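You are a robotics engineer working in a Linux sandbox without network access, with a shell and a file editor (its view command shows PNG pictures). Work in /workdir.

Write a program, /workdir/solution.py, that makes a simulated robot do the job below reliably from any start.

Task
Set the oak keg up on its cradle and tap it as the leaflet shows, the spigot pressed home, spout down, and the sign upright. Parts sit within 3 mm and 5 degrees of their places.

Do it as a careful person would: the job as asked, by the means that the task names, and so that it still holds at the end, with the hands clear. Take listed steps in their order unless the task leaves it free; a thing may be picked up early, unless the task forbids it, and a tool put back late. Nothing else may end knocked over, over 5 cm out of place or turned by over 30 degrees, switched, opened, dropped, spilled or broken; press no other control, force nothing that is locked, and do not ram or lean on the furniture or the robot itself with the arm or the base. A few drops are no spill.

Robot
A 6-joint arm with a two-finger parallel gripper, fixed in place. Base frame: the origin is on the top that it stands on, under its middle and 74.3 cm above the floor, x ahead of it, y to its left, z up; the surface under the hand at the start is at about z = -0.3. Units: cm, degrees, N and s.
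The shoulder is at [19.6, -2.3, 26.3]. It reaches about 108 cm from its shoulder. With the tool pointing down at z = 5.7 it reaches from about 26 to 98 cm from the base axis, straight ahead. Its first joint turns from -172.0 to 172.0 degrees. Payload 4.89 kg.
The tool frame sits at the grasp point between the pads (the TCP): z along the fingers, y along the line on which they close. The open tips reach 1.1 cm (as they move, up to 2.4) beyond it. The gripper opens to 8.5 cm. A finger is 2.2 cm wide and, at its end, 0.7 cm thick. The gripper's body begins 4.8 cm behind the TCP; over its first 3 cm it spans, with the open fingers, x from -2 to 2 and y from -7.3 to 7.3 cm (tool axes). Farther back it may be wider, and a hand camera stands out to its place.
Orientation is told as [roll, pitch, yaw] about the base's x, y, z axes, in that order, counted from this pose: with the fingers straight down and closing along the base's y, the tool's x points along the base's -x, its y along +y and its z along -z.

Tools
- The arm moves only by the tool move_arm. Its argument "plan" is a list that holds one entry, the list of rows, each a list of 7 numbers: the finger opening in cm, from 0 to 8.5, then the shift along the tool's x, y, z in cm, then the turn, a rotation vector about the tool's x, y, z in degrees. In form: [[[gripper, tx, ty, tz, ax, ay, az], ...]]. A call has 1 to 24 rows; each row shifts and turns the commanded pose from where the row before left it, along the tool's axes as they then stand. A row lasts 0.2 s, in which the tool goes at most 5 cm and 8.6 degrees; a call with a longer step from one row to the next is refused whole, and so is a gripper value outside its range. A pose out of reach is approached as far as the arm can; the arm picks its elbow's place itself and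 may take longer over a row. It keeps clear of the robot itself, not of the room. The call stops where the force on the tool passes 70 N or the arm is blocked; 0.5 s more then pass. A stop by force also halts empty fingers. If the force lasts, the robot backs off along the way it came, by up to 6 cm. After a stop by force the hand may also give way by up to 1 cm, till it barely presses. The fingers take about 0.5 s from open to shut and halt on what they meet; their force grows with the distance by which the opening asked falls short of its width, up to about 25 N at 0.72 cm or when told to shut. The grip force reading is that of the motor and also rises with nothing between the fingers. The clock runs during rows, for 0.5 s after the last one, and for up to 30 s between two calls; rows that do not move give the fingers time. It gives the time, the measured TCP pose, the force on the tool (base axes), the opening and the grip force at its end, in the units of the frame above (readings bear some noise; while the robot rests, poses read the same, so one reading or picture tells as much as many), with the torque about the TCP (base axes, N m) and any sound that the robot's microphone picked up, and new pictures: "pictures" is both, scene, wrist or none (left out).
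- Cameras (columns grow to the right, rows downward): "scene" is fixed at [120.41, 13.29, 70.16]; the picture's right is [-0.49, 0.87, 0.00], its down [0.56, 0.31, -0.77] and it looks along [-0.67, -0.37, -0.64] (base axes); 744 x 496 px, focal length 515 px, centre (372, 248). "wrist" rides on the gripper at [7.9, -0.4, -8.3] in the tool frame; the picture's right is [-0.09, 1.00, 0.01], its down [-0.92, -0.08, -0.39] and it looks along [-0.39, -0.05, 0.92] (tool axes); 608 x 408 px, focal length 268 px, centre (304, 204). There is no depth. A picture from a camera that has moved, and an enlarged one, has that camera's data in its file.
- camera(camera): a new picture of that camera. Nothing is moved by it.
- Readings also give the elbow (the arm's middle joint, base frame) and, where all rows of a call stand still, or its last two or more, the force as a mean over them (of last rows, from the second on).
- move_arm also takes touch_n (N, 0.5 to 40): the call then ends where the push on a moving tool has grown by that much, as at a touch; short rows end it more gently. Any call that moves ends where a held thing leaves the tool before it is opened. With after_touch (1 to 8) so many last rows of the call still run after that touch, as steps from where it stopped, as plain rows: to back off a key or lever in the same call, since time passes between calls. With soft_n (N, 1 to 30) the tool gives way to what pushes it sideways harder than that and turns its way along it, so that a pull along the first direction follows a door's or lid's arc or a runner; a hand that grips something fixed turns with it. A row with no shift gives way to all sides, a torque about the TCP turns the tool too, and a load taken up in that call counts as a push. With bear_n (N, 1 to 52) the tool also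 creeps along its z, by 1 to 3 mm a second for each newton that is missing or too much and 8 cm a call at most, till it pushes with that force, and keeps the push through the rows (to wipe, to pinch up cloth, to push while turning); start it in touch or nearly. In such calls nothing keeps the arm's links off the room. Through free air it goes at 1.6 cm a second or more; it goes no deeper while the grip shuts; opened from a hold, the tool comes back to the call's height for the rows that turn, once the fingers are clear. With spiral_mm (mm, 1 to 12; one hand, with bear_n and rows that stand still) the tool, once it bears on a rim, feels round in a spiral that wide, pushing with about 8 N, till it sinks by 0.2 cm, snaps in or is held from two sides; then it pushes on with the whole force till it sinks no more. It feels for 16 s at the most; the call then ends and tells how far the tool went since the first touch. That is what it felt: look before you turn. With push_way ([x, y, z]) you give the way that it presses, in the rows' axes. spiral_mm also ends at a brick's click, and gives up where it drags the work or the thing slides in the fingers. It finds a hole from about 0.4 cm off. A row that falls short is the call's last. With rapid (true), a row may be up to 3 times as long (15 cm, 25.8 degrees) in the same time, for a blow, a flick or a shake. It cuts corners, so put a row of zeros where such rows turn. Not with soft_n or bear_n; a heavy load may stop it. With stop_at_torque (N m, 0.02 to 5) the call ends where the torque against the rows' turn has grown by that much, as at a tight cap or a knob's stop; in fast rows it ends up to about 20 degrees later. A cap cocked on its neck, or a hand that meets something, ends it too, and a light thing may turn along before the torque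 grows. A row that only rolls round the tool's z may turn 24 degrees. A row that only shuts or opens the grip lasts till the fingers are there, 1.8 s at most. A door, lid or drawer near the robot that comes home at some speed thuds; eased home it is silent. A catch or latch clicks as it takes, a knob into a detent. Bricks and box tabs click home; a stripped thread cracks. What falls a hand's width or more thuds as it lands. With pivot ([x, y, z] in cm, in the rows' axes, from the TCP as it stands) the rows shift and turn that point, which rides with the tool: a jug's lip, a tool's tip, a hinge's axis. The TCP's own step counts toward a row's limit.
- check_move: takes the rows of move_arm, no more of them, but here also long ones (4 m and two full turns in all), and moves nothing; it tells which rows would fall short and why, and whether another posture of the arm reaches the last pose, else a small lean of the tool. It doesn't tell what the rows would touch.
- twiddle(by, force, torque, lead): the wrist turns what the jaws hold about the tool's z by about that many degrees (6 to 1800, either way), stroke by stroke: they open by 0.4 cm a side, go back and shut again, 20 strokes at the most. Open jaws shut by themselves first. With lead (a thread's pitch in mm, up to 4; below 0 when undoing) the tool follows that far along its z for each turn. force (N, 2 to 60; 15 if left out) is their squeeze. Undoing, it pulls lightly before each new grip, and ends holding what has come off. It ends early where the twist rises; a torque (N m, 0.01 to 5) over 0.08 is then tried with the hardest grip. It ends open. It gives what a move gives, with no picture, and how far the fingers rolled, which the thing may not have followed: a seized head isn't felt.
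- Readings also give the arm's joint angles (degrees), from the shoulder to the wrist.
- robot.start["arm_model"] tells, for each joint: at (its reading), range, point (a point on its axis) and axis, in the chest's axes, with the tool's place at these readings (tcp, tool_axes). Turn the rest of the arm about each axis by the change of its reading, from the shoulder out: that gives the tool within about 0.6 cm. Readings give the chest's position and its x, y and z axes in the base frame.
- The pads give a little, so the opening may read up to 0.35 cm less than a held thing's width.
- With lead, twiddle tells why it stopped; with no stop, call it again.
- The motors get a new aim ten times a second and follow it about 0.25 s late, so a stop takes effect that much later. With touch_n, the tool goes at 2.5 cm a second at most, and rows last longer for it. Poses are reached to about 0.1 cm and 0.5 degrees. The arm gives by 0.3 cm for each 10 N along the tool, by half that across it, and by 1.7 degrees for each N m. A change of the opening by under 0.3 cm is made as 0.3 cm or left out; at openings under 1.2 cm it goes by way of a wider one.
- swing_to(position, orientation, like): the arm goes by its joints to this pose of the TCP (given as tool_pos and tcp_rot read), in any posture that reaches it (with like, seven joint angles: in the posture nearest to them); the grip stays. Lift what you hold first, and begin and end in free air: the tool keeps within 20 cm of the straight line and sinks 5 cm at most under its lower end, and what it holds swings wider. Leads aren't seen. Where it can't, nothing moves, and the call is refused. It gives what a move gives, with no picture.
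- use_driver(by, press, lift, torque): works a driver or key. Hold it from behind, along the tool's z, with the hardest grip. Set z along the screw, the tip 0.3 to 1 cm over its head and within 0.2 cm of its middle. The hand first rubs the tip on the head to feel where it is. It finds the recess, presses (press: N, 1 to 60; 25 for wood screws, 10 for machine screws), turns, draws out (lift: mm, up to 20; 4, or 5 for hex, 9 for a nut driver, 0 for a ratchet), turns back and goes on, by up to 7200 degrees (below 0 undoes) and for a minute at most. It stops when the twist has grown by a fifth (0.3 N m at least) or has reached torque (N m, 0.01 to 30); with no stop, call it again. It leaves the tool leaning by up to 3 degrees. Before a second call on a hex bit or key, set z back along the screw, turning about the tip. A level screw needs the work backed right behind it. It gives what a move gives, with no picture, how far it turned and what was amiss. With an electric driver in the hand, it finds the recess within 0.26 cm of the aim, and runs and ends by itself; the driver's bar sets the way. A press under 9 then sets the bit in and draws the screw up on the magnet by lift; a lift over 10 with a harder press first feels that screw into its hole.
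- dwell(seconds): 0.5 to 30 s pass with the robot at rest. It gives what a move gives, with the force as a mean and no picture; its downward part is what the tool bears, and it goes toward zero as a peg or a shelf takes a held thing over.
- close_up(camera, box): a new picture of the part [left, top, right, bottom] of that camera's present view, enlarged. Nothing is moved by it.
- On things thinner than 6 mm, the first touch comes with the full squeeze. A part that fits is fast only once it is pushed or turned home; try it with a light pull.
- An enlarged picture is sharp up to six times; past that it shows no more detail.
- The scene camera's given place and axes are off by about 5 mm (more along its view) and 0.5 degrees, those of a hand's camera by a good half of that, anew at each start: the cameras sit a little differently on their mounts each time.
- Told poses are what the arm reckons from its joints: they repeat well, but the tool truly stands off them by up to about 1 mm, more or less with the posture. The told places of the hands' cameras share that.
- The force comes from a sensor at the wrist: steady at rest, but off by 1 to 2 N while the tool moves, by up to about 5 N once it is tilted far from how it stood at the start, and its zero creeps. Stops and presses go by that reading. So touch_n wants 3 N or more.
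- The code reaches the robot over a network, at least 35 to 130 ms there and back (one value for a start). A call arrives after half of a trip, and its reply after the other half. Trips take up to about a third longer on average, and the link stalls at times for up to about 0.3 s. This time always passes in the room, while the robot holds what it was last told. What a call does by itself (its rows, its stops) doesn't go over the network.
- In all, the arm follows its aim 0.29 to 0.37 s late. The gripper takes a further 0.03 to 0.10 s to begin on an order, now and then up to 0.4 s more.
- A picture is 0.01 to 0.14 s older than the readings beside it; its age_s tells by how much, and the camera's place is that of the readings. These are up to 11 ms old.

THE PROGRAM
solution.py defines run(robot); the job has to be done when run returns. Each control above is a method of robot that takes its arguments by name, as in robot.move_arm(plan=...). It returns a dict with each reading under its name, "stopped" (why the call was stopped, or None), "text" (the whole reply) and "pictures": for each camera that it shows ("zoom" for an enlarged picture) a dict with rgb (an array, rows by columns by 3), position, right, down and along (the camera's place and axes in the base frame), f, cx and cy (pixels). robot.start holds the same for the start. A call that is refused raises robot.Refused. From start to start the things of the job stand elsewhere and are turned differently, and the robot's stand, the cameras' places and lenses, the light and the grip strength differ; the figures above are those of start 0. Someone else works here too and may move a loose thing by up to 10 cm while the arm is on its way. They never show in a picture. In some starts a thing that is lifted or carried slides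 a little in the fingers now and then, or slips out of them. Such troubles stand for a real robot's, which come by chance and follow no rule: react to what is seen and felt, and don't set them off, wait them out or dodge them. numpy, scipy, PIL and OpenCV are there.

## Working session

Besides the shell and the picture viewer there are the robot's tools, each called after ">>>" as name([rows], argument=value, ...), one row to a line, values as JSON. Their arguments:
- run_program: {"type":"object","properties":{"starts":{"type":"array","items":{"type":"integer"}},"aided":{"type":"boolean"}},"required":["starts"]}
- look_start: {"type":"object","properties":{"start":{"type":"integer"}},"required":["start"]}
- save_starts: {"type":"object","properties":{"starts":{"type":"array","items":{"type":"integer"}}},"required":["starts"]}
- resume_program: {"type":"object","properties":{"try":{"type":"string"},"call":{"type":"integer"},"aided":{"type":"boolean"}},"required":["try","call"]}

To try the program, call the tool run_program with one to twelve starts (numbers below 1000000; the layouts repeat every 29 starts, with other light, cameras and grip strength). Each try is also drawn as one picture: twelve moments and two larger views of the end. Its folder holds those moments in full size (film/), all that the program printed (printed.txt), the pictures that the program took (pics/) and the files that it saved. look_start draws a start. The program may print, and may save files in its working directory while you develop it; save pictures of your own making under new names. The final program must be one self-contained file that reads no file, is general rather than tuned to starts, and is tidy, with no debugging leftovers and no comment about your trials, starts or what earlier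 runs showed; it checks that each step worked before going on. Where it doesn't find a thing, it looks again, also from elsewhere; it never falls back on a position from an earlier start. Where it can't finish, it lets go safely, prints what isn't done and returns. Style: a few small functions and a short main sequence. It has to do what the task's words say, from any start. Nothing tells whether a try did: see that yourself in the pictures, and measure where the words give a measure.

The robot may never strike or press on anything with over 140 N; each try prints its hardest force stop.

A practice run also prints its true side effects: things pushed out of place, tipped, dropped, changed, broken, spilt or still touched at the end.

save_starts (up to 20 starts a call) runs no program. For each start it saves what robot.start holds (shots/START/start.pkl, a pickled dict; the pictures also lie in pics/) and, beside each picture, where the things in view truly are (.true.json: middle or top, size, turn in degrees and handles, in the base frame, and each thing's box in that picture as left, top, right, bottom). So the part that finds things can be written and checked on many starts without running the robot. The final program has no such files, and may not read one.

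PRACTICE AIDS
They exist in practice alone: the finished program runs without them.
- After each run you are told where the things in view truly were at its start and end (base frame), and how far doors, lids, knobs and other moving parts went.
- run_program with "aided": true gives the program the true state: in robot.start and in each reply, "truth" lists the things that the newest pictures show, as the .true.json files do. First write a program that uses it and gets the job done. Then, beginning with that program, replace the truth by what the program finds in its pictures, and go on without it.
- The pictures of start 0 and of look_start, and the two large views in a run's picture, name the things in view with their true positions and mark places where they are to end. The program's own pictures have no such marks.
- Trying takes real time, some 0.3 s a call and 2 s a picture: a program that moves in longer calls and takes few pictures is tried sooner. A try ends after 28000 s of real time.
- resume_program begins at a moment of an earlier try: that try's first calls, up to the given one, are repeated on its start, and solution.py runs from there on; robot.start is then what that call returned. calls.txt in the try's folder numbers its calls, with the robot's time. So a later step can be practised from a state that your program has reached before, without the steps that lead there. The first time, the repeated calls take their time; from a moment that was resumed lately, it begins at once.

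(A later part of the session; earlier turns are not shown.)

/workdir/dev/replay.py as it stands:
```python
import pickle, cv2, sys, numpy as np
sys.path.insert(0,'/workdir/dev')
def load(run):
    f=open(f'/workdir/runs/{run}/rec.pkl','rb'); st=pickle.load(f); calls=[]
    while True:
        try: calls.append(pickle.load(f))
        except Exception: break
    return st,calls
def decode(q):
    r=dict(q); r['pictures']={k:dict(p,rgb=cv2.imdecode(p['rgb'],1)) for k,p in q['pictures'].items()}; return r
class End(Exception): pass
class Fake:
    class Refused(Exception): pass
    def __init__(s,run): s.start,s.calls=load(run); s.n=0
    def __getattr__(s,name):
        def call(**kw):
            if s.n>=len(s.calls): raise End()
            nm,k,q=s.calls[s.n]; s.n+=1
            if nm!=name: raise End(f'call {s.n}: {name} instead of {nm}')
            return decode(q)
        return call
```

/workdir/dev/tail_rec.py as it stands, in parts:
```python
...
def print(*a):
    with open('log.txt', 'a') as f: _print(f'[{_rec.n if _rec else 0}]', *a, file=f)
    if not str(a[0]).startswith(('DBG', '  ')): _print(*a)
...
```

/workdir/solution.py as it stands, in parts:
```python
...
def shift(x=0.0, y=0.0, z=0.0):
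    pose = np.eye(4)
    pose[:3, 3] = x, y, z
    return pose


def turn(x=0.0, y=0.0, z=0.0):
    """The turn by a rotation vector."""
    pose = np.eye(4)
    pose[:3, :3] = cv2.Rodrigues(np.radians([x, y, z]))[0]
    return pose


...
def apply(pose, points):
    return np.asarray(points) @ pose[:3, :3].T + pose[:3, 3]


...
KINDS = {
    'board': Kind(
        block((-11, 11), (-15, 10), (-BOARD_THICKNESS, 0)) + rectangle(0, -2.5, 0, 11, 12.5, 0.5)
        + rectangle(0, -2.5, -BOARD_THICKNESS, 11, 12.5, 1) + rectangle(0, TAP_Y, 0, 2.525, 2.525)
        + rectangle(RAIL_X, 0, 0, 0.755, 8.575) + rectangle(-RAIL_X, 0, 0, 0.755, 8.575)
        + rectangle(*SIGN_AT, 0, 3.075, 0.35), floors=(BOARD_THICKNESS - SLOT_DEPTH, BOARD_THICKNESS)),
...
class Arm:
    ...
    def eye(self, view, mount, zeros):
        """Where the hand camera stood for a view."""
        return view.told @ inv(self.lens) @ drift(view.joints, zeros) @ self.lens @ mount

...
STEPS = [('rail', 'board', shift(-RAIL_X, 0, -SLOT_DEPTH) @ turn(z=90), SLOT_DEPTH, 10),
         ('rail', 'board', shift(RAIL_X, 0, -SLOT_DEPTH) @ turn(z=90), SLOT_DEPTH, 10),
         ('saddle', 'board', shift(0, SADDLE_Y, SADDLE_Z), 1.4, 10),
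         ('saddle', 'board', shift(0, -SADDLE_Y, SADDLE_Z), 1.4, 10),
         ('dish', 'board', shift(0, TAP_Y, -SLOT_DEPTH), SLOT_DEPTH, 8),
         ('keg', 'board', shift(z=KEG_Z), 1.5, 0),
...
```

>>> run_program(starts=[4060,4061,4062,4063,4064,4065])

```text
start 4060: the program ran to its end; ended at 1302 s after 816 calls; force stops 0; side effects: none; picture: runs/079_start4060/film.png
truly, at the start (base frame, cm): cradle rail middle [23.4, -49.8, 1.6], turned 59.0 degrees; cradle saddle middle [18.6, -18.8, 2.3], turned -62.0 degrees; cradle rail middle [34.0, -26.3, 1.6], turned -143.0 degrees; cradle saddle middle [7.3, -24.0, 2.3], turned -20.0 degrees; small oak keg middle [79.3, -26.1, 7.2], turned -178.0 degrees; spigot handle middle [57.8, -40.7, 1.6], turned -175.0 degrees; wooden bung middle [47.2, -20.4, 2.4], turned 95.0 degrees; vent peg middle [78.7, -8.1, 1.3], turned -97.0 degrees; copper drip dish middle [92.8, -23.4, 0.8], turned 66.0 degrees; chalk sign middle [16.3, -39.0, 2.7], turned -178.0 degrees; wooden spigot middle [38.1, -42.1, 2.6], turned -178.0 degrees; keg leaflet middle [59.3, -57.6, 12.0], turned -179.0 degrees
truly, at the end (base frame, cm): cradle rail middle [50.2, -28.3, 2.3], turned 92.0 degrees; cradle saddle middle [54.6, -32.3, 4.1], turned 2.0 degrees; cradle rail middle [58.6, -27.9, 2.3], turned -88.0 degrees; cradle saddle middle [54.2, -23.9, 4.1], turned 2.0 degrees; small oak keg middle [54.4, -28.1, 10.9], turned -177.0 degrees; spigot handle middle [53.9, -17.6, 8.8], turned 3.0 degrees; wooden bung middle [54.5, -28.1, 17.9], turned -100.0 degrees; vent peg middle [54.5, -28.1, 19.2], turned -48.0 degrees; copper drip dish middle [53.9, -17.8, 1.6], turned -163.0 degrees; chalk sign middle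 [47.5, -16.5, 3.0], turned 3.0 degrees; wooden spigot middle [54.0, -19.7, 6.7], turned -177.0 degrees
there is no way to the saddle
there is no way to the saddle
the saddle has slipped out
the saddle is not where it was
there is no way to the saddle
The keg is set up and tapped.

start 4061: the program ran to its end; ended at 1575 s after 1042 calls; force stops 0; side effects: none; picture: runs/079_start4061/film.png
truly, at the start (base frame, cm): cradle rail middle [32.8, -59.1, 1.1], turned -2.0 degrees; cradle saddle middle [27.9, -82.6, 1.9], turned -115.0 degrees; cradle rail middle [34.7, -67.5, 1.1], turned 4.0 degrees; cradle saddle middle [34.4, -92.0, 1.9], turned 79.0 degrees; small oak keg middle [34.0, -18.2, 7.1], turned -87.0 degrees; spigot handle middle [49.7, -37.9, 1.2], turned -83.0 degrees; wooden bung middle [49.8, 2.4, 0.4], turned -115.0 degrees; vent peg middle [22.0, -61.5, 0.8], turned 169.0 degrees; copper drip dish middle [40.4, -6.2, 0.3], turned 33.0 degrees; chalk sign middle [47.1, -81.2, 2.3], turned -87.0 degrees; wooden spigot middle [50.3, -59.1, 2.3], turned -87.0 degrees; keg leaflet middle [65.9, -33.1, 11.5], turned -79.0 degrees
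truly, at the end (base frame, cm): cradle rail middle [36.5, -47.6, 1.9], turned 3.0 degrees; cradle saddle middle [40.8, -43.0, 3.8], turned 93.0 degrees; cradle rail middle [36.1, -38.7, 1.9], turned 3.0 degrees; cradle saddle middle [31.8, -43.4, 3.8], turned 93.0 degrees; small oak keg middle [36.3, -43.2, 11.1], turned -87.0 degrees; spigot handle middle [25.1, -43.8, 8.9], turned 93.0 degrees; wooden bung middle [36.3, -43.2, 18.5], turned -10.0 degrees; vent peg middle [36.3, -43.3, 19.9], turned -122.0 degrees; copper drip dish middle [25.1, -43.6, 1.1], turned 167.0 degrees; chalk sign middle [23.9, -50.4, 2.7], turned -87.0 degrees; wooden spigot middle [27.4, -43.6, 6.6], turned -87.0 degrees
the rail has slipped out
the rail does not sit in the hand as it should
the dish has slipped out
the handle did not go in
The keg is set up and tapped.

start 4062: the program ran to its end; ended at 1155 s after 768 calls; force stops 0; side effects: none; picture: runs/079_start4062/film.png
truly, at the start (base frame, cm): cradle rail middle [55.0, -42.7, 1.0], turned -128.0 degrees; cradle saddle middle [72.7, -32.3, 1.7], turned 9.0 degrees; cradle rail middle [93.8, -21.7, 1.0], turned 74.0 degrees; cradle saddle middle [90.9, -44.2, 1.7], turned 155.0 degrees; small oak keg middle [41.0, 2.9, 6.8], turned -46.0 degrees; spigot handle middle [83.0, -31.1, 1.0], turned -2.0 degrees; wooden bung middle [42.1, -12.2, 0.3], turned -32.0 degrees; vent peg middle [57.6, -31.7, 0.7], turned 10.0 degrees; copper drip dish middle [37.0, 20.7, 0.2], turned 115.0 degrees; chalk sign middle [92.4, -35.7, 2.1], turned -46.0 degrees; wooden spigot middle [80.2, -17.1, 2.1], turned -46.0 degrees; keg leaflet middle [78.6, 8.2, 11.4], turned -47.0 degrees
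truly, at the end (base frame, cm): cradle rail middle [62.2, -17.4, 1.7], turned -136.0 degrees; cradle saddle middle [62.3, -11.3, 3.6], turned -46.0 degrees; cradle rail middle [56.1, -11.2, 1.7], turned 44.0 degrees; cradle saddle middle [56.0, -17.3, 3.6], turned 134.0 degrees; small oak keg middle [59.2, -14.3, 10.7], turned -46.0 degrees; spigot handle middle [51.3, -21.9, 8.6], turned 133.0 degrees; wooden bung middle [59.2, -14.4, 18.0], turned 17.0 degrees; vent peg middle [59.3, -14.4, 19.3], turned 34.0 degrees; copper drip dish middle [51.2, -21.9, 1.0], turned -25.0 degrees; chalk sign middle [54.8, -27.7, 2.5], turned 134.0 degrees; wooden spigot middle [52.9, -20.4, 6.3], turned -46.0 degrees
the rail has slipped out
the dish has slipped out
The keg is set up and tapped.

start 4063: the program ran to its end; ended at 1085 s after 683 calls; force stops 0; side effects: none; picture: runs/079_start4063/film.png
truly, at the start (base frame, cm): cradle rail middle [7.5, 54.0, 1.6], turned -96.0 degrees; cradle saddle middle [13.2, 20.4, 2.3], turned 71.0 degrees; cradle rail middle [50.9, 12.6, 1.6], turned 124.0 degrees; cradle saddle middle [23.5, -3.0, 2.3], turned 136.0 degrees; small oak keg middle [21.7, 71.4, 7.3], turned -83.0 degrees; spigot handle middle [26.3, 11.6, 1.6], turned 61.0 degrees; wooden bung middle [37.3, 96.2, 0.9], turned -30.0 degrees; vent peg middle [31.5, 34.3, 1.3], turned 126.0 degrees; copper drip dish middle [5.0, 66.3, 0.8], turned 128.0 degrees; chalk sign middle [39.0, 9.5, 2.7], turned -83.0 degrees; wooden spigot middle [40.6, 31.4, 2.7], turned -83.0 degrees; keg leaflet middle [55.8, 43.6, 12.6], turned -74.0 degrees
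truly, at the end (base frame, cm): cradle rail middle [25.0, 50.9, 2.3], turned -173.0 degrees; cradle saddle middle [29.6, 47.2, 4.1], turned 97.0 degrees; cradle rail middle [25.9, 42.5, 2.3], turned -173.0 degrees; cradle saddle middle [21.2, 46.3, 4.1], turned -83.0 degrees; small oak keg middle [25.5, 46.8, 10.9], turned -83.0 degrees; spigot handle middle [15.1, 45.5, 8.9], turned -84.0 degrees; wooden bung middle [25.5, 46.8, 18.0], turned -145.0 degrees; vent peg middle [25.5, 46.9, 19.3], turned -110.0 degrees; copper drip dish middle [15.0, 45.4, 1.6], turned -139.0 degrees; chalk sign middle [14.4, 39.1, 3.0], turned 96.0 degrees; wooden spigot middle [17.1, 45.8, 6.7], turned -83.0 degrees
the sign is not where it was
the sign is not where it was
The keg is set up and tapped.

start 4064: the program ran to its end; ended at 1040 s after 718 calls; force stops 0; side effects: none; picture: runs/079_start4064/film.png
truly, at the start (base frame, cm): cradle rail middle [40.2, 2.6, 1.3], turned 84.0 degrees; cradle saddle middle [27.4, -29.1, 2.0], turned -179.0 degrees; cradle rail middle [32.7, -45.9, 1.3], turned -3.0 degrees; cradle saddle middle [31.6, -13.5, 2.0], turned -175.0 degrees; small oak keg middle [78.0, -16.6, 7.0], turned -173.0 degrees; spigot handle middle [48.5, -17.0, 2.1], turned 70.0 degrees; wooden bung middle [103.6, -20.1, 0.7], turned 76.0 degrees; vent peg middle [39.8, -21.7, 1.0], turned -76.0 degrees; copper drip dish middle [90.7, -27.7, 0.6], turned -51.0 degrees; chalk sign middle [16.2, -34.5, 2.4], turned -173.0 degrees; wooden spigot middle [38.2, -35.9, 2.4], turned -173.0 degrees
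truly, at the end (base frame, cm): cradle rail middle [49.1, -21.3, 2.1], turned 97.0 degrees; cradle saddle middle [52.8, -16.5, 3.9], turned 7.0 degrees; cradle rail middle [57.5, -20.2, 2.1], turned -83.0 degrees; cradle saddle middle [53.9, -25.0, 3.9], turned -173.0 degrees; small oak keg middle [53.4, -20.8, 10.8], turned -173.0 degrees; spigot handle middle [52.1, -10.2, 8.7], turned 7.0 degrees; wooden bung middle [53.4, -20.8, 17.9], turned -86.0 degrees; vent peg middle [53.4, -20.9, 19.2], turned -68.0 degrees; copper drip dish middle [52.0, -10.2, 1.3], turned 9.0 degrees; chalk sign middle [45.4, -9.5, 2.8], turned 7.0 degrees; wooden spigot middle [52.3, -12.4, 6.5], turned -173.0 degrees
The keg is set up and tapped.

start 4065: the program ran to its end; ended at 950 s after 666 calls; force stops 0; side effects: none; picture: runs/079_start4065/film.png
truly, at the start (base frame, cm): cradle rail middle [63.0, -9.6, 1.1], turned -125.0 degrees; cradle saddle middle [54.9, -58.7, 1.9], turned 86.0 degrees; cradle rail middle [52.8, -27.7, 1.1], turned 134.0 degrees; cradle saddle middle [30.0, -26.8, 1.9], turned -4.0 degrees; small oak keg middle [105.2, -25.5, 7.0], turned -178.0 degrees; spigot handle middle [44.8, -41.6, 1.2], turned 90.0 degrees; wooden bung middle [88.1, -4.3, 0.5], turned -31.0 degrees; vent peg middle [67.7, -36.9, 0.9], turned 44.0 degrees; copper drip dish middle [100.1, -37.8, 0.4], turned 26.0 degrees; chalk sign middle [42.1, -37.9, 2.3], turned -178.0 degrees; wooden spigot middle [64.0, -41.3, 2.2], turned -178.0 degrees
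truly, at the end (base frame, cm): cradle rail middle [84.6, -27.2, 1.9], turned -88.0 degrees; cradle saddle middle [80.1, -23.0, 3.8], turned 2.0 degrees; cradle rail middle [75.9, -27.6, 1.9], turned 92.0 degrees; cradle saddle middle [80.5, -31.8, 3.8], turned -178.0 degrees; small oak keg middle [80.3, -27.4, 10.8], turned -178.0 degrees; spigot handle middle [79.9, -16.6, 8.7], turned -178.0 degrees; wooden bung middle [80.3, -27.4, 18.1], turned 168.0 degrees; vent peg middle [80.3, -27.4, 19.4], turned 145.0 degrees; copper drip dish middle [79.8, -16.5, 1.1], turned -77.0 degrees; chalk sign middle [73.2, -15.4, 2.6], turned -178.0 degrees; wooden spigot middle [80.0, -18.7, 6.4], turned -178.0 degrees
the bung is not where it was
The keg is set up and tapped.
```

View /workdir/runs/079_start4061/film.png

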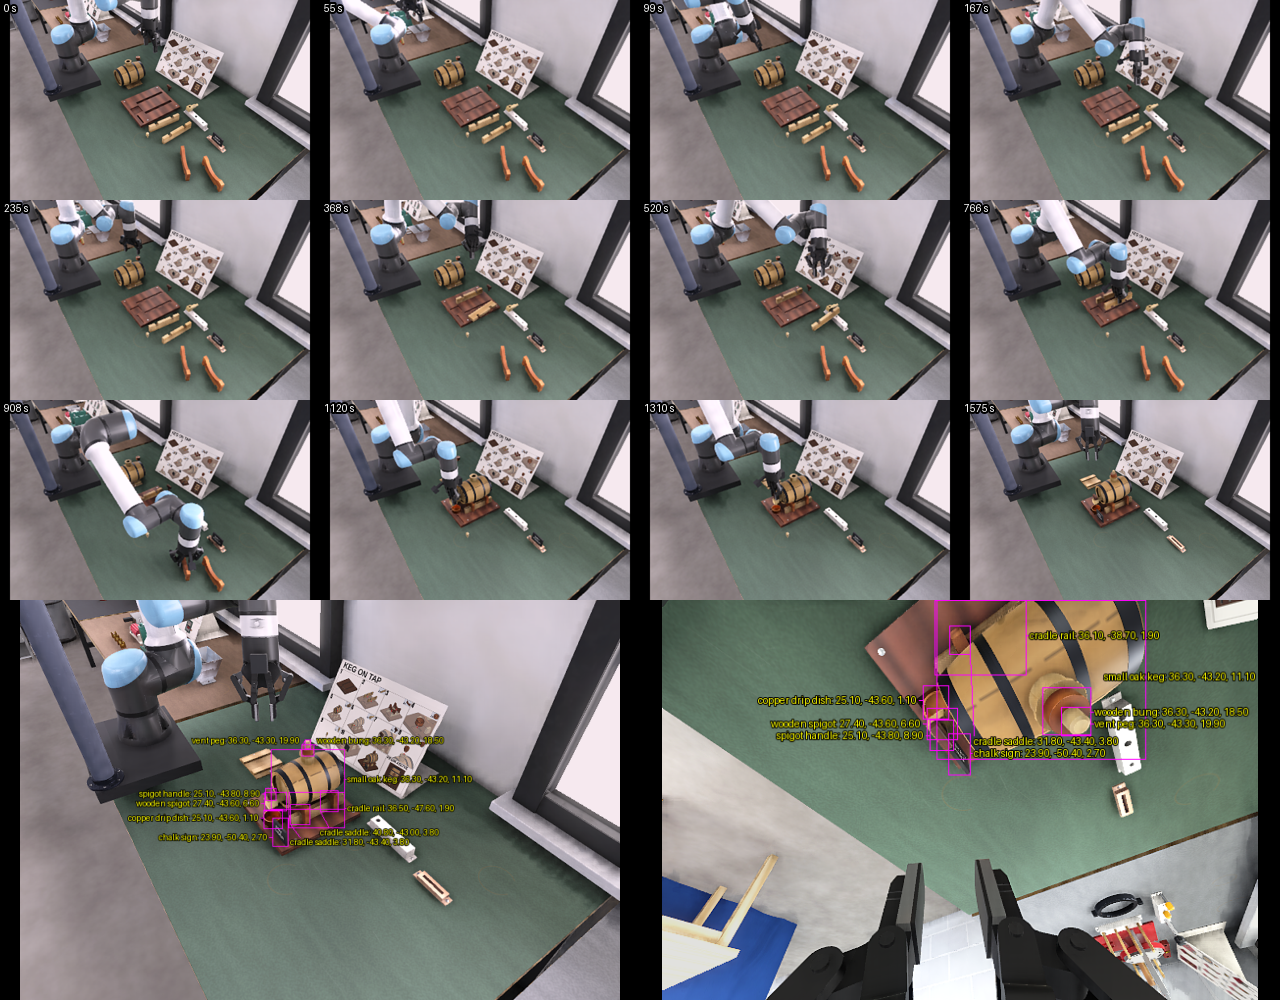

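>>> run_program(starts=[4066,4067,4068,4069,4070,4071])

```text
start 4066: the program ran to its end; ended at 1123 s after 753 calls; force stops 0; side effects: none; picture: runs/080_start4066/film.png
truly, at the start (base frame, cm): cradle rail middle [28.8, -29.6, 1.5], turned 176.0 degrees; cradle saddle middle [31.0, -35.0, 2.2], turned 5.0 degrees; cradle rail middle [25.7, -42.9, 1.5], turned 21.0 degrees; cradle saddle middle [31.2, -60.7, 2.2], turned -72.0 degrees; small oak keg middle [33.3, 9.9, 7.2], turned -89.0 degrees; spigot handle middle [44.3, -53.5, 2.0], turned -83.0 degrees; wooden bung middle [41.9, 30.7, 0.8], turned -157.0 degrees; vent peg middle [49.8, -44.6, 1.2], turned 150.0 degrees; copper drip dish middle [25.0, 29.1, 0.7], turned -110.0 degrees; chalk sign middle [37.7, -21.1, 3.7], turned -175.0 degrees; wooden spigot middle [48.2, -31.7, 2.6], turned -89.0 degrees; keg leaflet middle [63.6, -11.8, 12.0], turned -95.0 degrees
truly, at the end (base frame, cm): cradle rail middle [34.7, -10.8, 2.2], turned -179.0 degrees; cradle saddle middle [39.1, -15.1, 4.1], turned 91.0 degrees; cradle rail middle [34.8, -19.4, 2.2], turned 1.0 degrees; cradle saddle middle [30.4, -15.2, 4.1], turned 91.0 degrees; small oak keg middle [34.7, -15.2, 11.0], turned -89.0 degrees; spigot handle middle [24.0, -15.3, 8.9], turned -89.0 degrees; wooden bung middle [34.8, -15.2, 18.2], turned -20.0 degrees; vent peg middle [34.8, -15.3, 19.6], turned -174.0 degrees; copper drip dish middle [24.0, -15.3, 1.5], turned -117.0 degrees; chalk sign middle [22.6, -21.7, 2.9], turned 90.0 degrees; wooden spigot middle [26.2, -15.3, 6.7], turned -89.0 degrees; keg leaflet middle [63.6, -11.8, 12.0], turned -95.0 degrees
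there is no way to put the handle there
the handle has slid too far in the fingers
The keg is set up and tapped.

start 4067: the program ran to its end; ended at 1107 s after 745 calls; force stops 0; side effects: none; picture: runs/080_start4067/film.png
truly, at the start (base frame, cm): cradle rail middle [29.3, -33.0, 1.2], turned -10.0 degrees; cradle saddle middle [52.7, -13.6, 1.8], turned -161.0 degrees; cradle rail middle [32.2, -13.6, 1.2], turned -169.0 degrees; cradle saddle middle [20.1, -59.2, 1.8], turned 159.0 degrees; small oak keg middle [74.1, -36.0, 6.8], turned 175.0 degrees; spigot handle middle [26.1, -53.6, 1.2], turned 57.0 degrees; wooden bung middle [60.1, -47.6, 0.5], turned 97.0 degrees; vent peg middle [6.5, -35.7, 0.9], turned 52.0 degrees; copper drip dish middle [75.5, -17.3, 0.4], turned -75.0 degrees; chalk sign middle [10.0, -40.3, 2.2], turned 175.0 degrees; wooden spigot middle [31.1, -46.4, 2.2], turned 175.0 degrees
truly, at the end (base frame, cm): cradle rail middle [45.0, -34.3, 1.9], turned -95.0 degrees; cradle saddle middle [49.6, -30.5, 3.7], turned 175.0 degrees; cradle rail middle [53.3, -35.1, 1.9], turned 85.0 degrees; cradle saddle middle [48.8, -38.9, 3.7], turned -5.0 degrees; small oak keg middle [49.2, -34.7, 10.5], turned 174.0 degrees; spigot handle middle [50.2, -24.3, 8.4], turned -5.0 degrees; wooden bung middle [49.2, -34.8, 17.5], turned 95.0 degrees; vent peg middle [49.3, -34.8, 18.8], turned 83.0 degrees; copper drip dish middle [50.1, -24.1, 1.2], turned -89.0 degrees; chalk sign middle [44.0, -22.3, 2.6], turned -5.0 degrees; wooden spigot middle [50.0, -26.4, 6.2], turned 174.0 degrees
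the dish has slipped out
the dish is not where it was
the sign is not where it was
The keg is set up and tapped.

start 4068: the program ran to its end; ended at 971 s after 633 calls; force stops 0; side effects: none; picture: runs/080_start4068/film.png
truly, at the start (base frame, cm): cradle rail middle [65.5, -40.8, 1.8], turned -115.0 degrees; cradle saddle middle [39.8, -29.4, 2.5], turned -71.0 degrees; cradle rail middle [19.5, -32.5, 1.8], turned 18.0 degrees; cradle saddle middle [29.4, -48.5, 2.5], turned 135.0 degrees; small oak keg middle [31.4, 16.8, 7.7], turned -84.0 degrees; spigot handle middle [53.9, -33.2, 1.8], turned -35.0 degrees; vent peg middle [46.8, -51.8, 1.5], turned -96.0 degrees; copper drip dish middle [45.1, 7.0, 1.0], turned 93.0 degrees; chalk sign middle [48.1, -45.3, 2.9], turned -84.0 degrees; wooden spigot middle [50.1, -23.1, 2.9], turned -84.0 degrees; keg leaflet middle [63.3, -4.5, 12.7], turned -78.0 degrees
truly, at the end (base frame, cm): cradle rail middle [34.7, -3.6, 2.6], turned -174.0 degrees; cradle saddle middle [30.7, -8.5, 4.5], turned -84.0 degrees; cradle rail middle [35.7, -12.4, 2.6], turned 6.0 degrees; cradle saddle middle [39.6, -7.6, 4.5], turned 96.0 degrees; small oak keg middle [35.3, -8.0, 11.7], turned -84.0 degrees; spigot handle middle [24.2, -9.3, 9.5], turned -84.0 degrees; wooden bung middle [35.2, -8.0, 19.1], turned -144.0 degrees; vent peg middle [35.3, -8.0, 20.5], turned -130.0 degrees; copper drip dish middle [24.0, -9.1, 1.8], turned -132.0 degrees; chalk sign middle [23.2, -15.9, 3.3], turned -84.0 degrees; wooden spigot middle [26.4, -9.0, 7.2], turned -84.0 degrees; keg leaflet middle [63.3, -4.5, 12.7], turned -78.0 degrees
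The keg is set up and tapped.

start 4069: the program ran to its end; ended at 1039 s after 710 calls; force stops 0; side effects: none; picture: runs/080_start4069/film.png
truly, at the start (base frame, cm): cradle rail middle [76.8, -25.1, 1.2], turned -114.0 degrees; cradle saddle middle [49.2, -25.7, 1.9], turned -6.0 degrees; cradle rail middle [85.2, -43.9, 1.2], turned -36.0 degrees; cradle saddle middle [100.1, -19.1, 1.9], turned 147.0 degrees; small oak keg middle [38.9, 7.6, 6.8], turned -43.0 degrees; spigot handle middle [58.9, 6.8, 1.2], turned -30.0 degrees; wooden bung middle [29.3, 24.4, 0.5], turned -24.0 degrees; vent peg middle [65.0, -37.5, 0.9], turned -42.0 degrees; copper drip dish middle [40.9, -6.1, 0.4], turned -47.0 degrees; chalk sign middle [92.4, -28.2, 2.3], turned -43.0 degrees; wooden spigot middle [79.3, -10.4, 2.3], turned -43.0 degrees; keg leaflet middle [76.9, 12.8, 12.1], turned -43.0 degrees
truly, at the end (base frame, cm): cradle rail middle [54.8, -5.8, 1.9], turned -133.0 degrees; cradle saddle middle [60.7, -5.6, 3.7], turned -43.0 degrees; cradle rail middle [61.0, -11.5, 1.9], turned 47.0 degrees; cradle saddle middle [55.0, -11.7, 3.7], turned 137.0 degrees; small oak keg middle [57.9, -8.7, 10.5], turned -43.0 degrees; spigot handle middle [50.7, -16.3, 8.5], turned 137.0 degrees; wooden bung middle [58.0, -8.7, 17.5], turned 166.0 degrees; vent peg middle [58.0, -8.7, 18.8], turned -84.0 degrees; copper drip dish middle [50.8, -16.3, 1.2], turned -169.0 degrees; chalk sign middle [54.5, -21.7, 2.6], turned -43.0 degrees; wooden spigot middle [52.1, -14.8, 6.3], turned -43.0 degrees; keg leaflet middle [76.9, 12.8, 12.1], turned -43.0 degrees
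the rail has slipped out
the rail has slipped out
The keg is set up and tapped.

start 4070: the program ran to its end; ended at 897 s after 627 calls; force stops 0; side effects: none; picture: runs/080_start4070/film.png
truly, at the start (base frame, cm): cradle rail middle [98.5, -7.7, 1.6], turned 5.0 degrees; cradle saddle middle [61.8, -39.4, 2.3], turned 91.0 degrees; cradle rail middle [78.0, -35.8, 1.6], turned -34.0 degrees; cradle saddle middle [106.0, -25.1, 2.3], turned 66.0 degrees; small oak keg middle [40.2, 7.9, 7.3], turned -41.0 degrees; spigot handle middle [87.1, -10.3, 1.6], turned 38.0 degrees; wooden bung middle [30.0, 17.9, 0.9], turned -124.0 degrees; vent peg middle [68.4, 2.3, 1.3], turned -79.0 degrees; copper drip dish middle [38.0, -13.0, 0.8], turned -98.0 degrees; chalk sign middle [95.0, -25.7, 2.7], turned -41.0 degrees; wooden spigot middle [81.2, -8.5, 2.7], turned -41.0 degrees
truly, at the end (base frame, cm): cradle rail middle [56.6, -4.8, 2.3], turned 49.0 degrees; cradle saddle middle [57.0, -10.7, 4.1], turned -40.0 degrees; cradle rail middle [63.0, -10.3, 2.3], turned 49.0 degrees; cradle saddle middle [62.5, -4.3, 4.1], turned 140.0 degrees; small oak keg middle [59.8, -7.5, 11.0], turned -41.0 degrees; spigot handle middle [52.9, -15.5, 8.9], turned -42.0 degrees; wooden bung middle [59.9, -7.5, 18.1], turned -162.0 degrees; vent peg middle [59.9, -7.6, 19.4], turned 64.0 degrees; copper drip dish middle [53.0, -15.6, 1.6], turned 159.0 degrees; chalk sign middle [56.8, -20.8, 3.0], turned -41.0 degrees; wooden spigot middle [54.3, -13.8, 6.7], turned -41.0 degrees; keg leaflet middle [74.2, 19.2, 12.5], turned -46.0 degrees
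The keg is set up and tapped.

start 4071: the program ran to its end; ended at 945 s after 628 calls; force stops 0; side effects: none; picture: runs/080_start4071/film.png
truly, at the start (base frame, cm): cradle rail middle [11.0, -68.2, 2.0], turned -73.0 degrees; cradle saddle middle [14.6, -88.8, 2.7], turned -67.0 degrees; cradle rail middle [23.2, -79.1, 2.0], turned -80.0 degrees; cradle saddle middle [35.8, -83.1, 2.7], turned 171.0 degrees; small oak keg middle [30.0, -25.1, 7.9], turned -94.0 degrees; spigot handle middle [46.6, -79.0, 2.0], turned 176.0 degrees; wooden bung middle [43.6, -14.8, 1.3], turned -43.0 degrees; vent peg middle [31.0, -93.3, 1.7], turned 26.0 degrees; copper drip dish middle [52.8, -15.3, 1.2], turned -139.0 degrees; chalk sign middle [35.8, -89.1, 3.1], turned -94.0 degrees; wooden spigot middle [41.5, -67.6, 3.1], turned -94.0 degrees; keg leaflet middle [54.5, -42.7, 12.4], turned -99.0 degrees
truly, at the end (base frame, cm): cradle rail middle [29.8, -45.7, 2.7], turned -4.0 degrees; cradle saddle middle [25.0, -49.8, 4.6], turned -94.0 degrees; cradle rail middle [29.2, -54.5, 2.7], turned -4.0 degrees; cradle saddle middle [33.9, -50.4, 4.6], turned -94.0 degrees; small oak keg middle [29.5, -50.1, 11.8], turned -94.0 degrees; spigot handle middle [18.5, -49.4, 9.6], turned 86.0 degrees; wooden bung middle [29.5, -50.2, 19.2], turned 8.0 degrees; vent peg middle [29.5, -50.2, 20.6], turned -141.0 degrees; copper drip dish middle [18.5, -49.2, 2.0], turned 4.0 degrees; chalk sign middle [16.4, -55.8, 3.5], turned 86.0 degrees; wooden spigot middle [20.7, -49.6, 7.3], turned -94.0 degrees; keg leaflet middle [54.5, -42.7, 12.4], turned -99.0 degrees
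The keg is set up and tapped.
```

```bash
cd /workdir && cat > tmp/h.py <<'E'
import glob,cv2,numpy as np,os
tiles=[]
for d in sorted(glob.glob('runs/079_*')+glob.glob('runs/080_*')):
    f=sorted(glob.glob(d+'/pics/*.png'),key=lambda p:int(os.path.basename(p).split('_')[0]))
    row=[cv2.resize(cv2.imread(f[i]),(250,168),interpolation=cv2.INTER_AREA) for i in (-18,-3)]
    t=np.hstack(row); cv2.putText(t,d[-4:],(4,18),0,0.6,(0,255,255),2); tiles.append(t)
cv2.imwrite('tmp/ends.png',np.vstack([np.hstack(tiles[i:i+3]) for i in range(0,12,3)]))
E
./P tmp/h.py; ls runs/080_start4066
```

```text
calls.txt
film
film.png
pics
printed.txt
solution.py
```

View /workdir/tmp/ends.png

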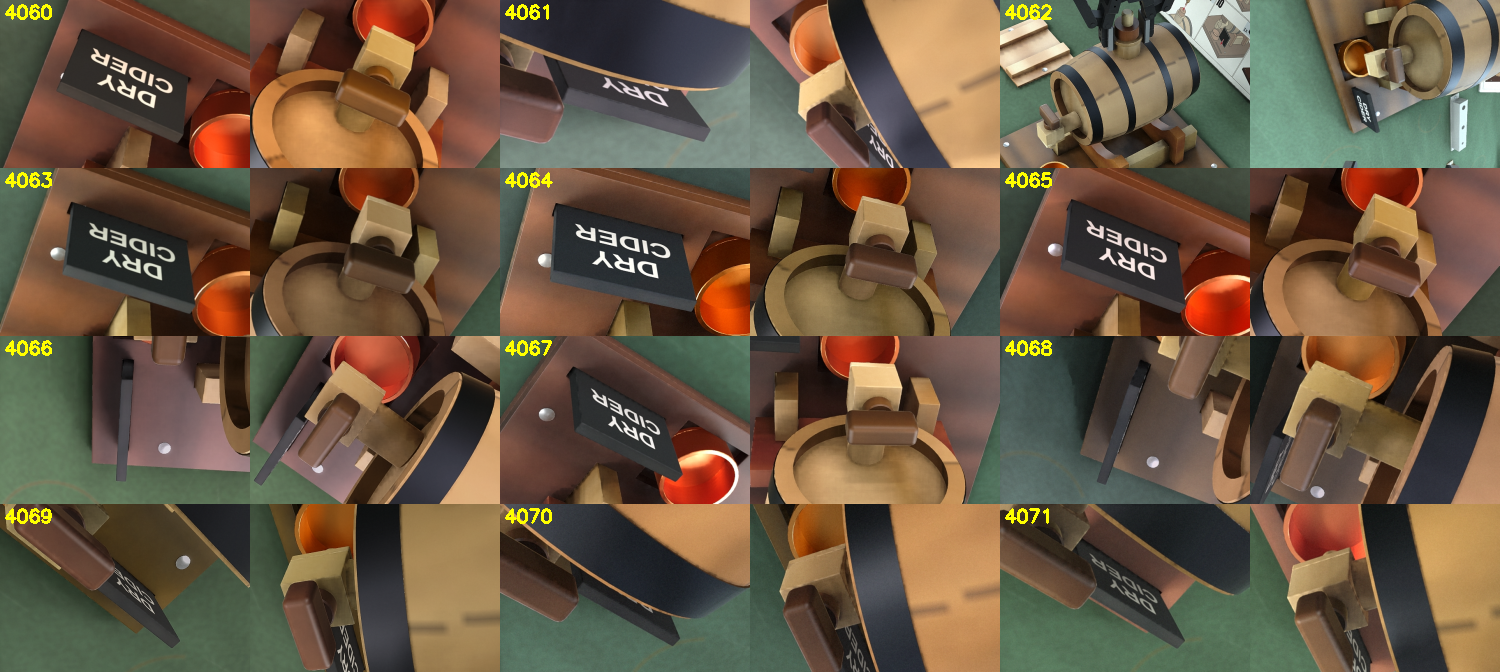

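```bash
cd /workdir && cat > tmp/h.py <<'E'
from st import *
import os
# order: rail rail saddle saddle keg handle bung peg dish sign spigot ; yaw of keg
E={4060:("50.2 -28.3 2.3 58.6 -27.9 2.3 54.6 -32.3 4.1 54.2 -23.9 4.1 54.4 -28.1 10.9 53.9 -17.6 8.8 54.5 -28.1 17.9 54.5 -28.1 19.2 53.9 -17.8 1.6 47.5 -16.5 3.0 54.0 -19.7 6.7",-178),
4061:("36.5 -47.6 1.9 36.1 -38.7 1.9 40.8 -43.0 3.8 31.8 -43.4 3.8 36.3 -43.2 11.1 25.1 -43.8 8.9 36.3 -43.2 18.5 36.3 -43.3 19.9 25.1 -43.6 1.1 23.9 -50.4 2.7 27.4 -43.6 6.6",-87),
4062:("62.2 -17.4 1.7 56.1 -11.2 1.7 62.3 -11.3 3.6 56.0 -17.3 3.6 59.2 -14.3 10.7 51.3 -21.9 8.6 59.2 -14.4 18.0 59.3 -14.4 19.3 51.2 -21.9 1.0 54.8 -27.7 2.5 52.9 -20.4 6.3",-46),
4063:("25.0 50.9 2.3 25.9 42.5 2.3 29.6 47.2 4.1 21.2 46.3 4.1 25.5 46.8 10.9 15.1 45.5 8.9 25.5 46.8 18.0 25.5 46.9 19.3 15.0 45.4 1.6 14.4 39.1 3.0 17.1 45.8 6.7",-83),
4064:("49.1 -21.3 2.1 57.5 -20.2 2.1 52.8 -16.5 3.9 53.9 -25.0 3.9 53.4 -20.8 10.8 52.1 -10.2 8.7 53.4 -20.8 17.9 53.4 -20.9 19.2 52.0 -10.2 1.3 45.4 -9.5 2.8 52.3 -12.4 6.5",-173),
4065:("84.6 -27.2 1.9 75.9 -27.6 1.9 80.1 -23.0 3.8 80.5 -31.8 3.8 80.3 -27.4 10.8 79.9 -16.6 8.7 80.3 -27.4 18.1 80.3 -27.4 19.4 79.8 -16.5 1.1 73.2 -15.4 2.6 80.0 -18.7 6.4",-178),
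4066:("34.7 -10.8 2.2 34.8 -19.4 2.2 39.1 -15.1 4.1 30.4 -15.2 4.1 34.7 -15.2 11.0 24.0 -15.3 8.9 34.8 -15.2 18.2 34.8 -15.3 19.6 24.0 -15.3 1.5 22.6 -21.7 2.9 26.2 -15.3 6.7",-89),
4067:("45.0 -34.3 1.9 53.3 -35.1 1.9 49.6 -30.5 3.7 48.8 -38.9 3.7 49.2 -34.7 10.5 50.2 -24.3 8.4 49.2 -34.8 17.5 49.3 -34.8 18.8 50.1 -24.1 1.2 44.0 -22.3 2.6 50.0 -26.4 6.2",175),
4068:("34.7 -3.6 2.6 35.7 -12.4 2.6 30.7 -8.5 4.5 39.6 -7.6 4.5 35.3 -8.0 11.7 24.2 -9.3 9.5 35.2 -8.0 19.1 35.3 -8.0 20.5 24.0 -9.1 1.8 23.2 -15.9 3.3 26.4 -9.0 7.2",-84),
4069:("54.8 -5.8 1.9 61.0 -11.5 1.9 60.7 -5.6 3.7 55.0 -11.7 3.7 57.9 -8.7 10.5 50.7 -16.3 8.5 58.0 -8.7 17.5 58.0 -8.7 18.8 50.8 -16.3 1.2 54.5 -21.7 2.6 52.1 -14.8 6.3",-43),
4070:("56.6 -4.8 2.3 63.0 -10.3 2.3 57.0 -10.7 4.1 62.5 -4.3 4.1 59.8 -7.5 11.0 52.9 -15.5 8.9 59.9 -7.5 18.1 59.9 -7.6 19.4 53.0 -15.6 1.6 56.8 -20.8 3.0 54.3 -13.8 6.7",-41),
4071:("29.8 -45.7 2.7 29.2 -54.5 2.7 25.0 -49.8 4.6 33.9 -50.4 4.6 29.5 -50.1 11.8 18.5 -49.4 9.6 29.5 -50.2 19.2 29.5 -50.2 20.6 18.5 -49.2 2.0 16.4 -55.8 3.5 20.7 -49.6 7.3",-94)}
names='rail rail saddle saddle keg handle bung peg dish sign spigot'.split()
P={'board':np.eye(4)}; N={}
for n,b,s,*_ in STEPS:
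    P[n]=P[b]@s; N.setdefault(n,[]).append(apply(P[n],KINDS[n].shape.middle))
for k,(t,yaw) in E.items():
    X=np.array(t.split(),float).reshape(-1,3)
    def res(x):
        T=shift(*x[:3])@turn(z=x[3])
        return np.ravel([min((apply(T,q*x[4])-p for q in N[n]),key=norm) for n,p in zip(names,X)])
    r=least_squares(res,[*X[4,:2],1,yaw,0.96]); d=norm(res(r.x).reshape(-1,3),axis=1); print(k,'worst',names[d.argmax()],round(d.max(),2),'scale',round(r.x[4],3))
tiles=[]
for d in ('runs/080_start4066','runs/080_start4068','runs/080_start4070'):
    f=sorted(glob.glob(d+'/pics/*.png'),key=lambda p:int(os.path.basename(p).split('_')[0]))
    tiles.append(np.hstack([cv2.resize(cv2.imread(f[i]),(300,200),interpolation=cv2.INTER_AREA) for i in (-23,-22,-21,-20)]))
cv2.imwrite('tmp/ends2.png',np.vstack(tiles))
E
./P tmp/h.py; md5sum solution.py runs/080_start4066/solution.py runs/079_start4060/solution.py
```

```text
4060 worst dish 0.17 scale 0.931
4061 worst handle 0.15 scale 0.993
4062 worst peg 0.17 scale 0.971
4063 worst peg 0.14 scale 0.935
4064 worst peg 0.15 scale 0.947
4065 worst spigot 0.1 scale 0.966
4066 worst peg 0.14 scale 0.955
4067 worst dish 0.19 scale 0.933
4068 worst handle 0.15 scale 0.989
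4069 worst spigot 0.14 scale 0.932
4070 worst dish 0.12 scale 0.94
4071 worst dish 0.14 scale 0.983
c050f386086436f61cc92114645c8359  solution.py
c050f386086436f61cc92114645c8359  runs/080_start4066/solution.py
c050f386086436f61cc92114645c8359  runs/079_start4060/solution.py
```

View /workdir/tmp/ends2.png

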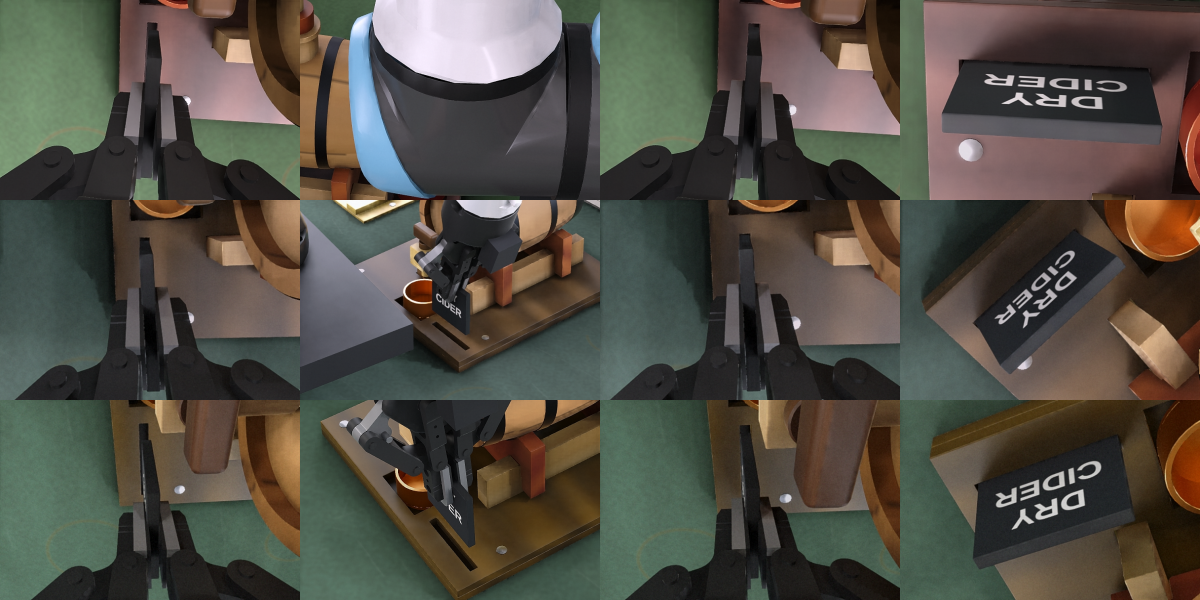

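```bash
cd /workdir && for d in runs/079_* runs/080_*; do echo "$(basename $d): $(tr '\n' ';' < $d/printed.txt)"; done; echo; for d in runs/05[3-6]_*; do grep -H "Not fitted" -B3 $d/printed.txt; done
```

```text
079_start4060: there is no way to the saddle;there is no way to the saddle;the saddle has slipped out;the saddle is not where it was;there is no way to the saddle;The keg is set up and tapped.;
079_start4061: the rail has slipped out;the rail does not sit in the hand as it should;the dish has slipped out;the handle did not go in;The keg is set up and tapped.;
079_start4062: the rail has slipped out;the dish has slipped out;The keg is set up and tapped.;
079_start4063: the sign is not where it was;the sign is not where it was;The keg is set up and tapped.;
079_start4064: The keg is set up and tapped.;
079_start4065: the bung is not where it was;The keg is set up and tapped.;
080_start4066: there is no way to put the handle there;the handle has slid too far in the fingers;The keg is set up and tapped.;
080_start4067: the dish has slipped out;the dish is not where it was;the sign is not where it was;The keg is set up and tapped.;
080_start4068: The keg is set up and tapped.;
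080_start4069: the rail has slipped out;the rail has slipped out;The keg is set up and tapped.;
080_start4070: The keg is set up and tapped.;
080_start4071: The keg is set up and tapped.;

runs/056_start2047/printed.txt-the board was not found
runs/056_start2047/printed.txt-the board was not found
runs/056_start2047/printed.txt-the trouble does not end
runs/056_start2047/printed.txt:Not fitted: rail, rail, saddle, saddle, dish, keg, spigot, handle, bung, peg, sign
```

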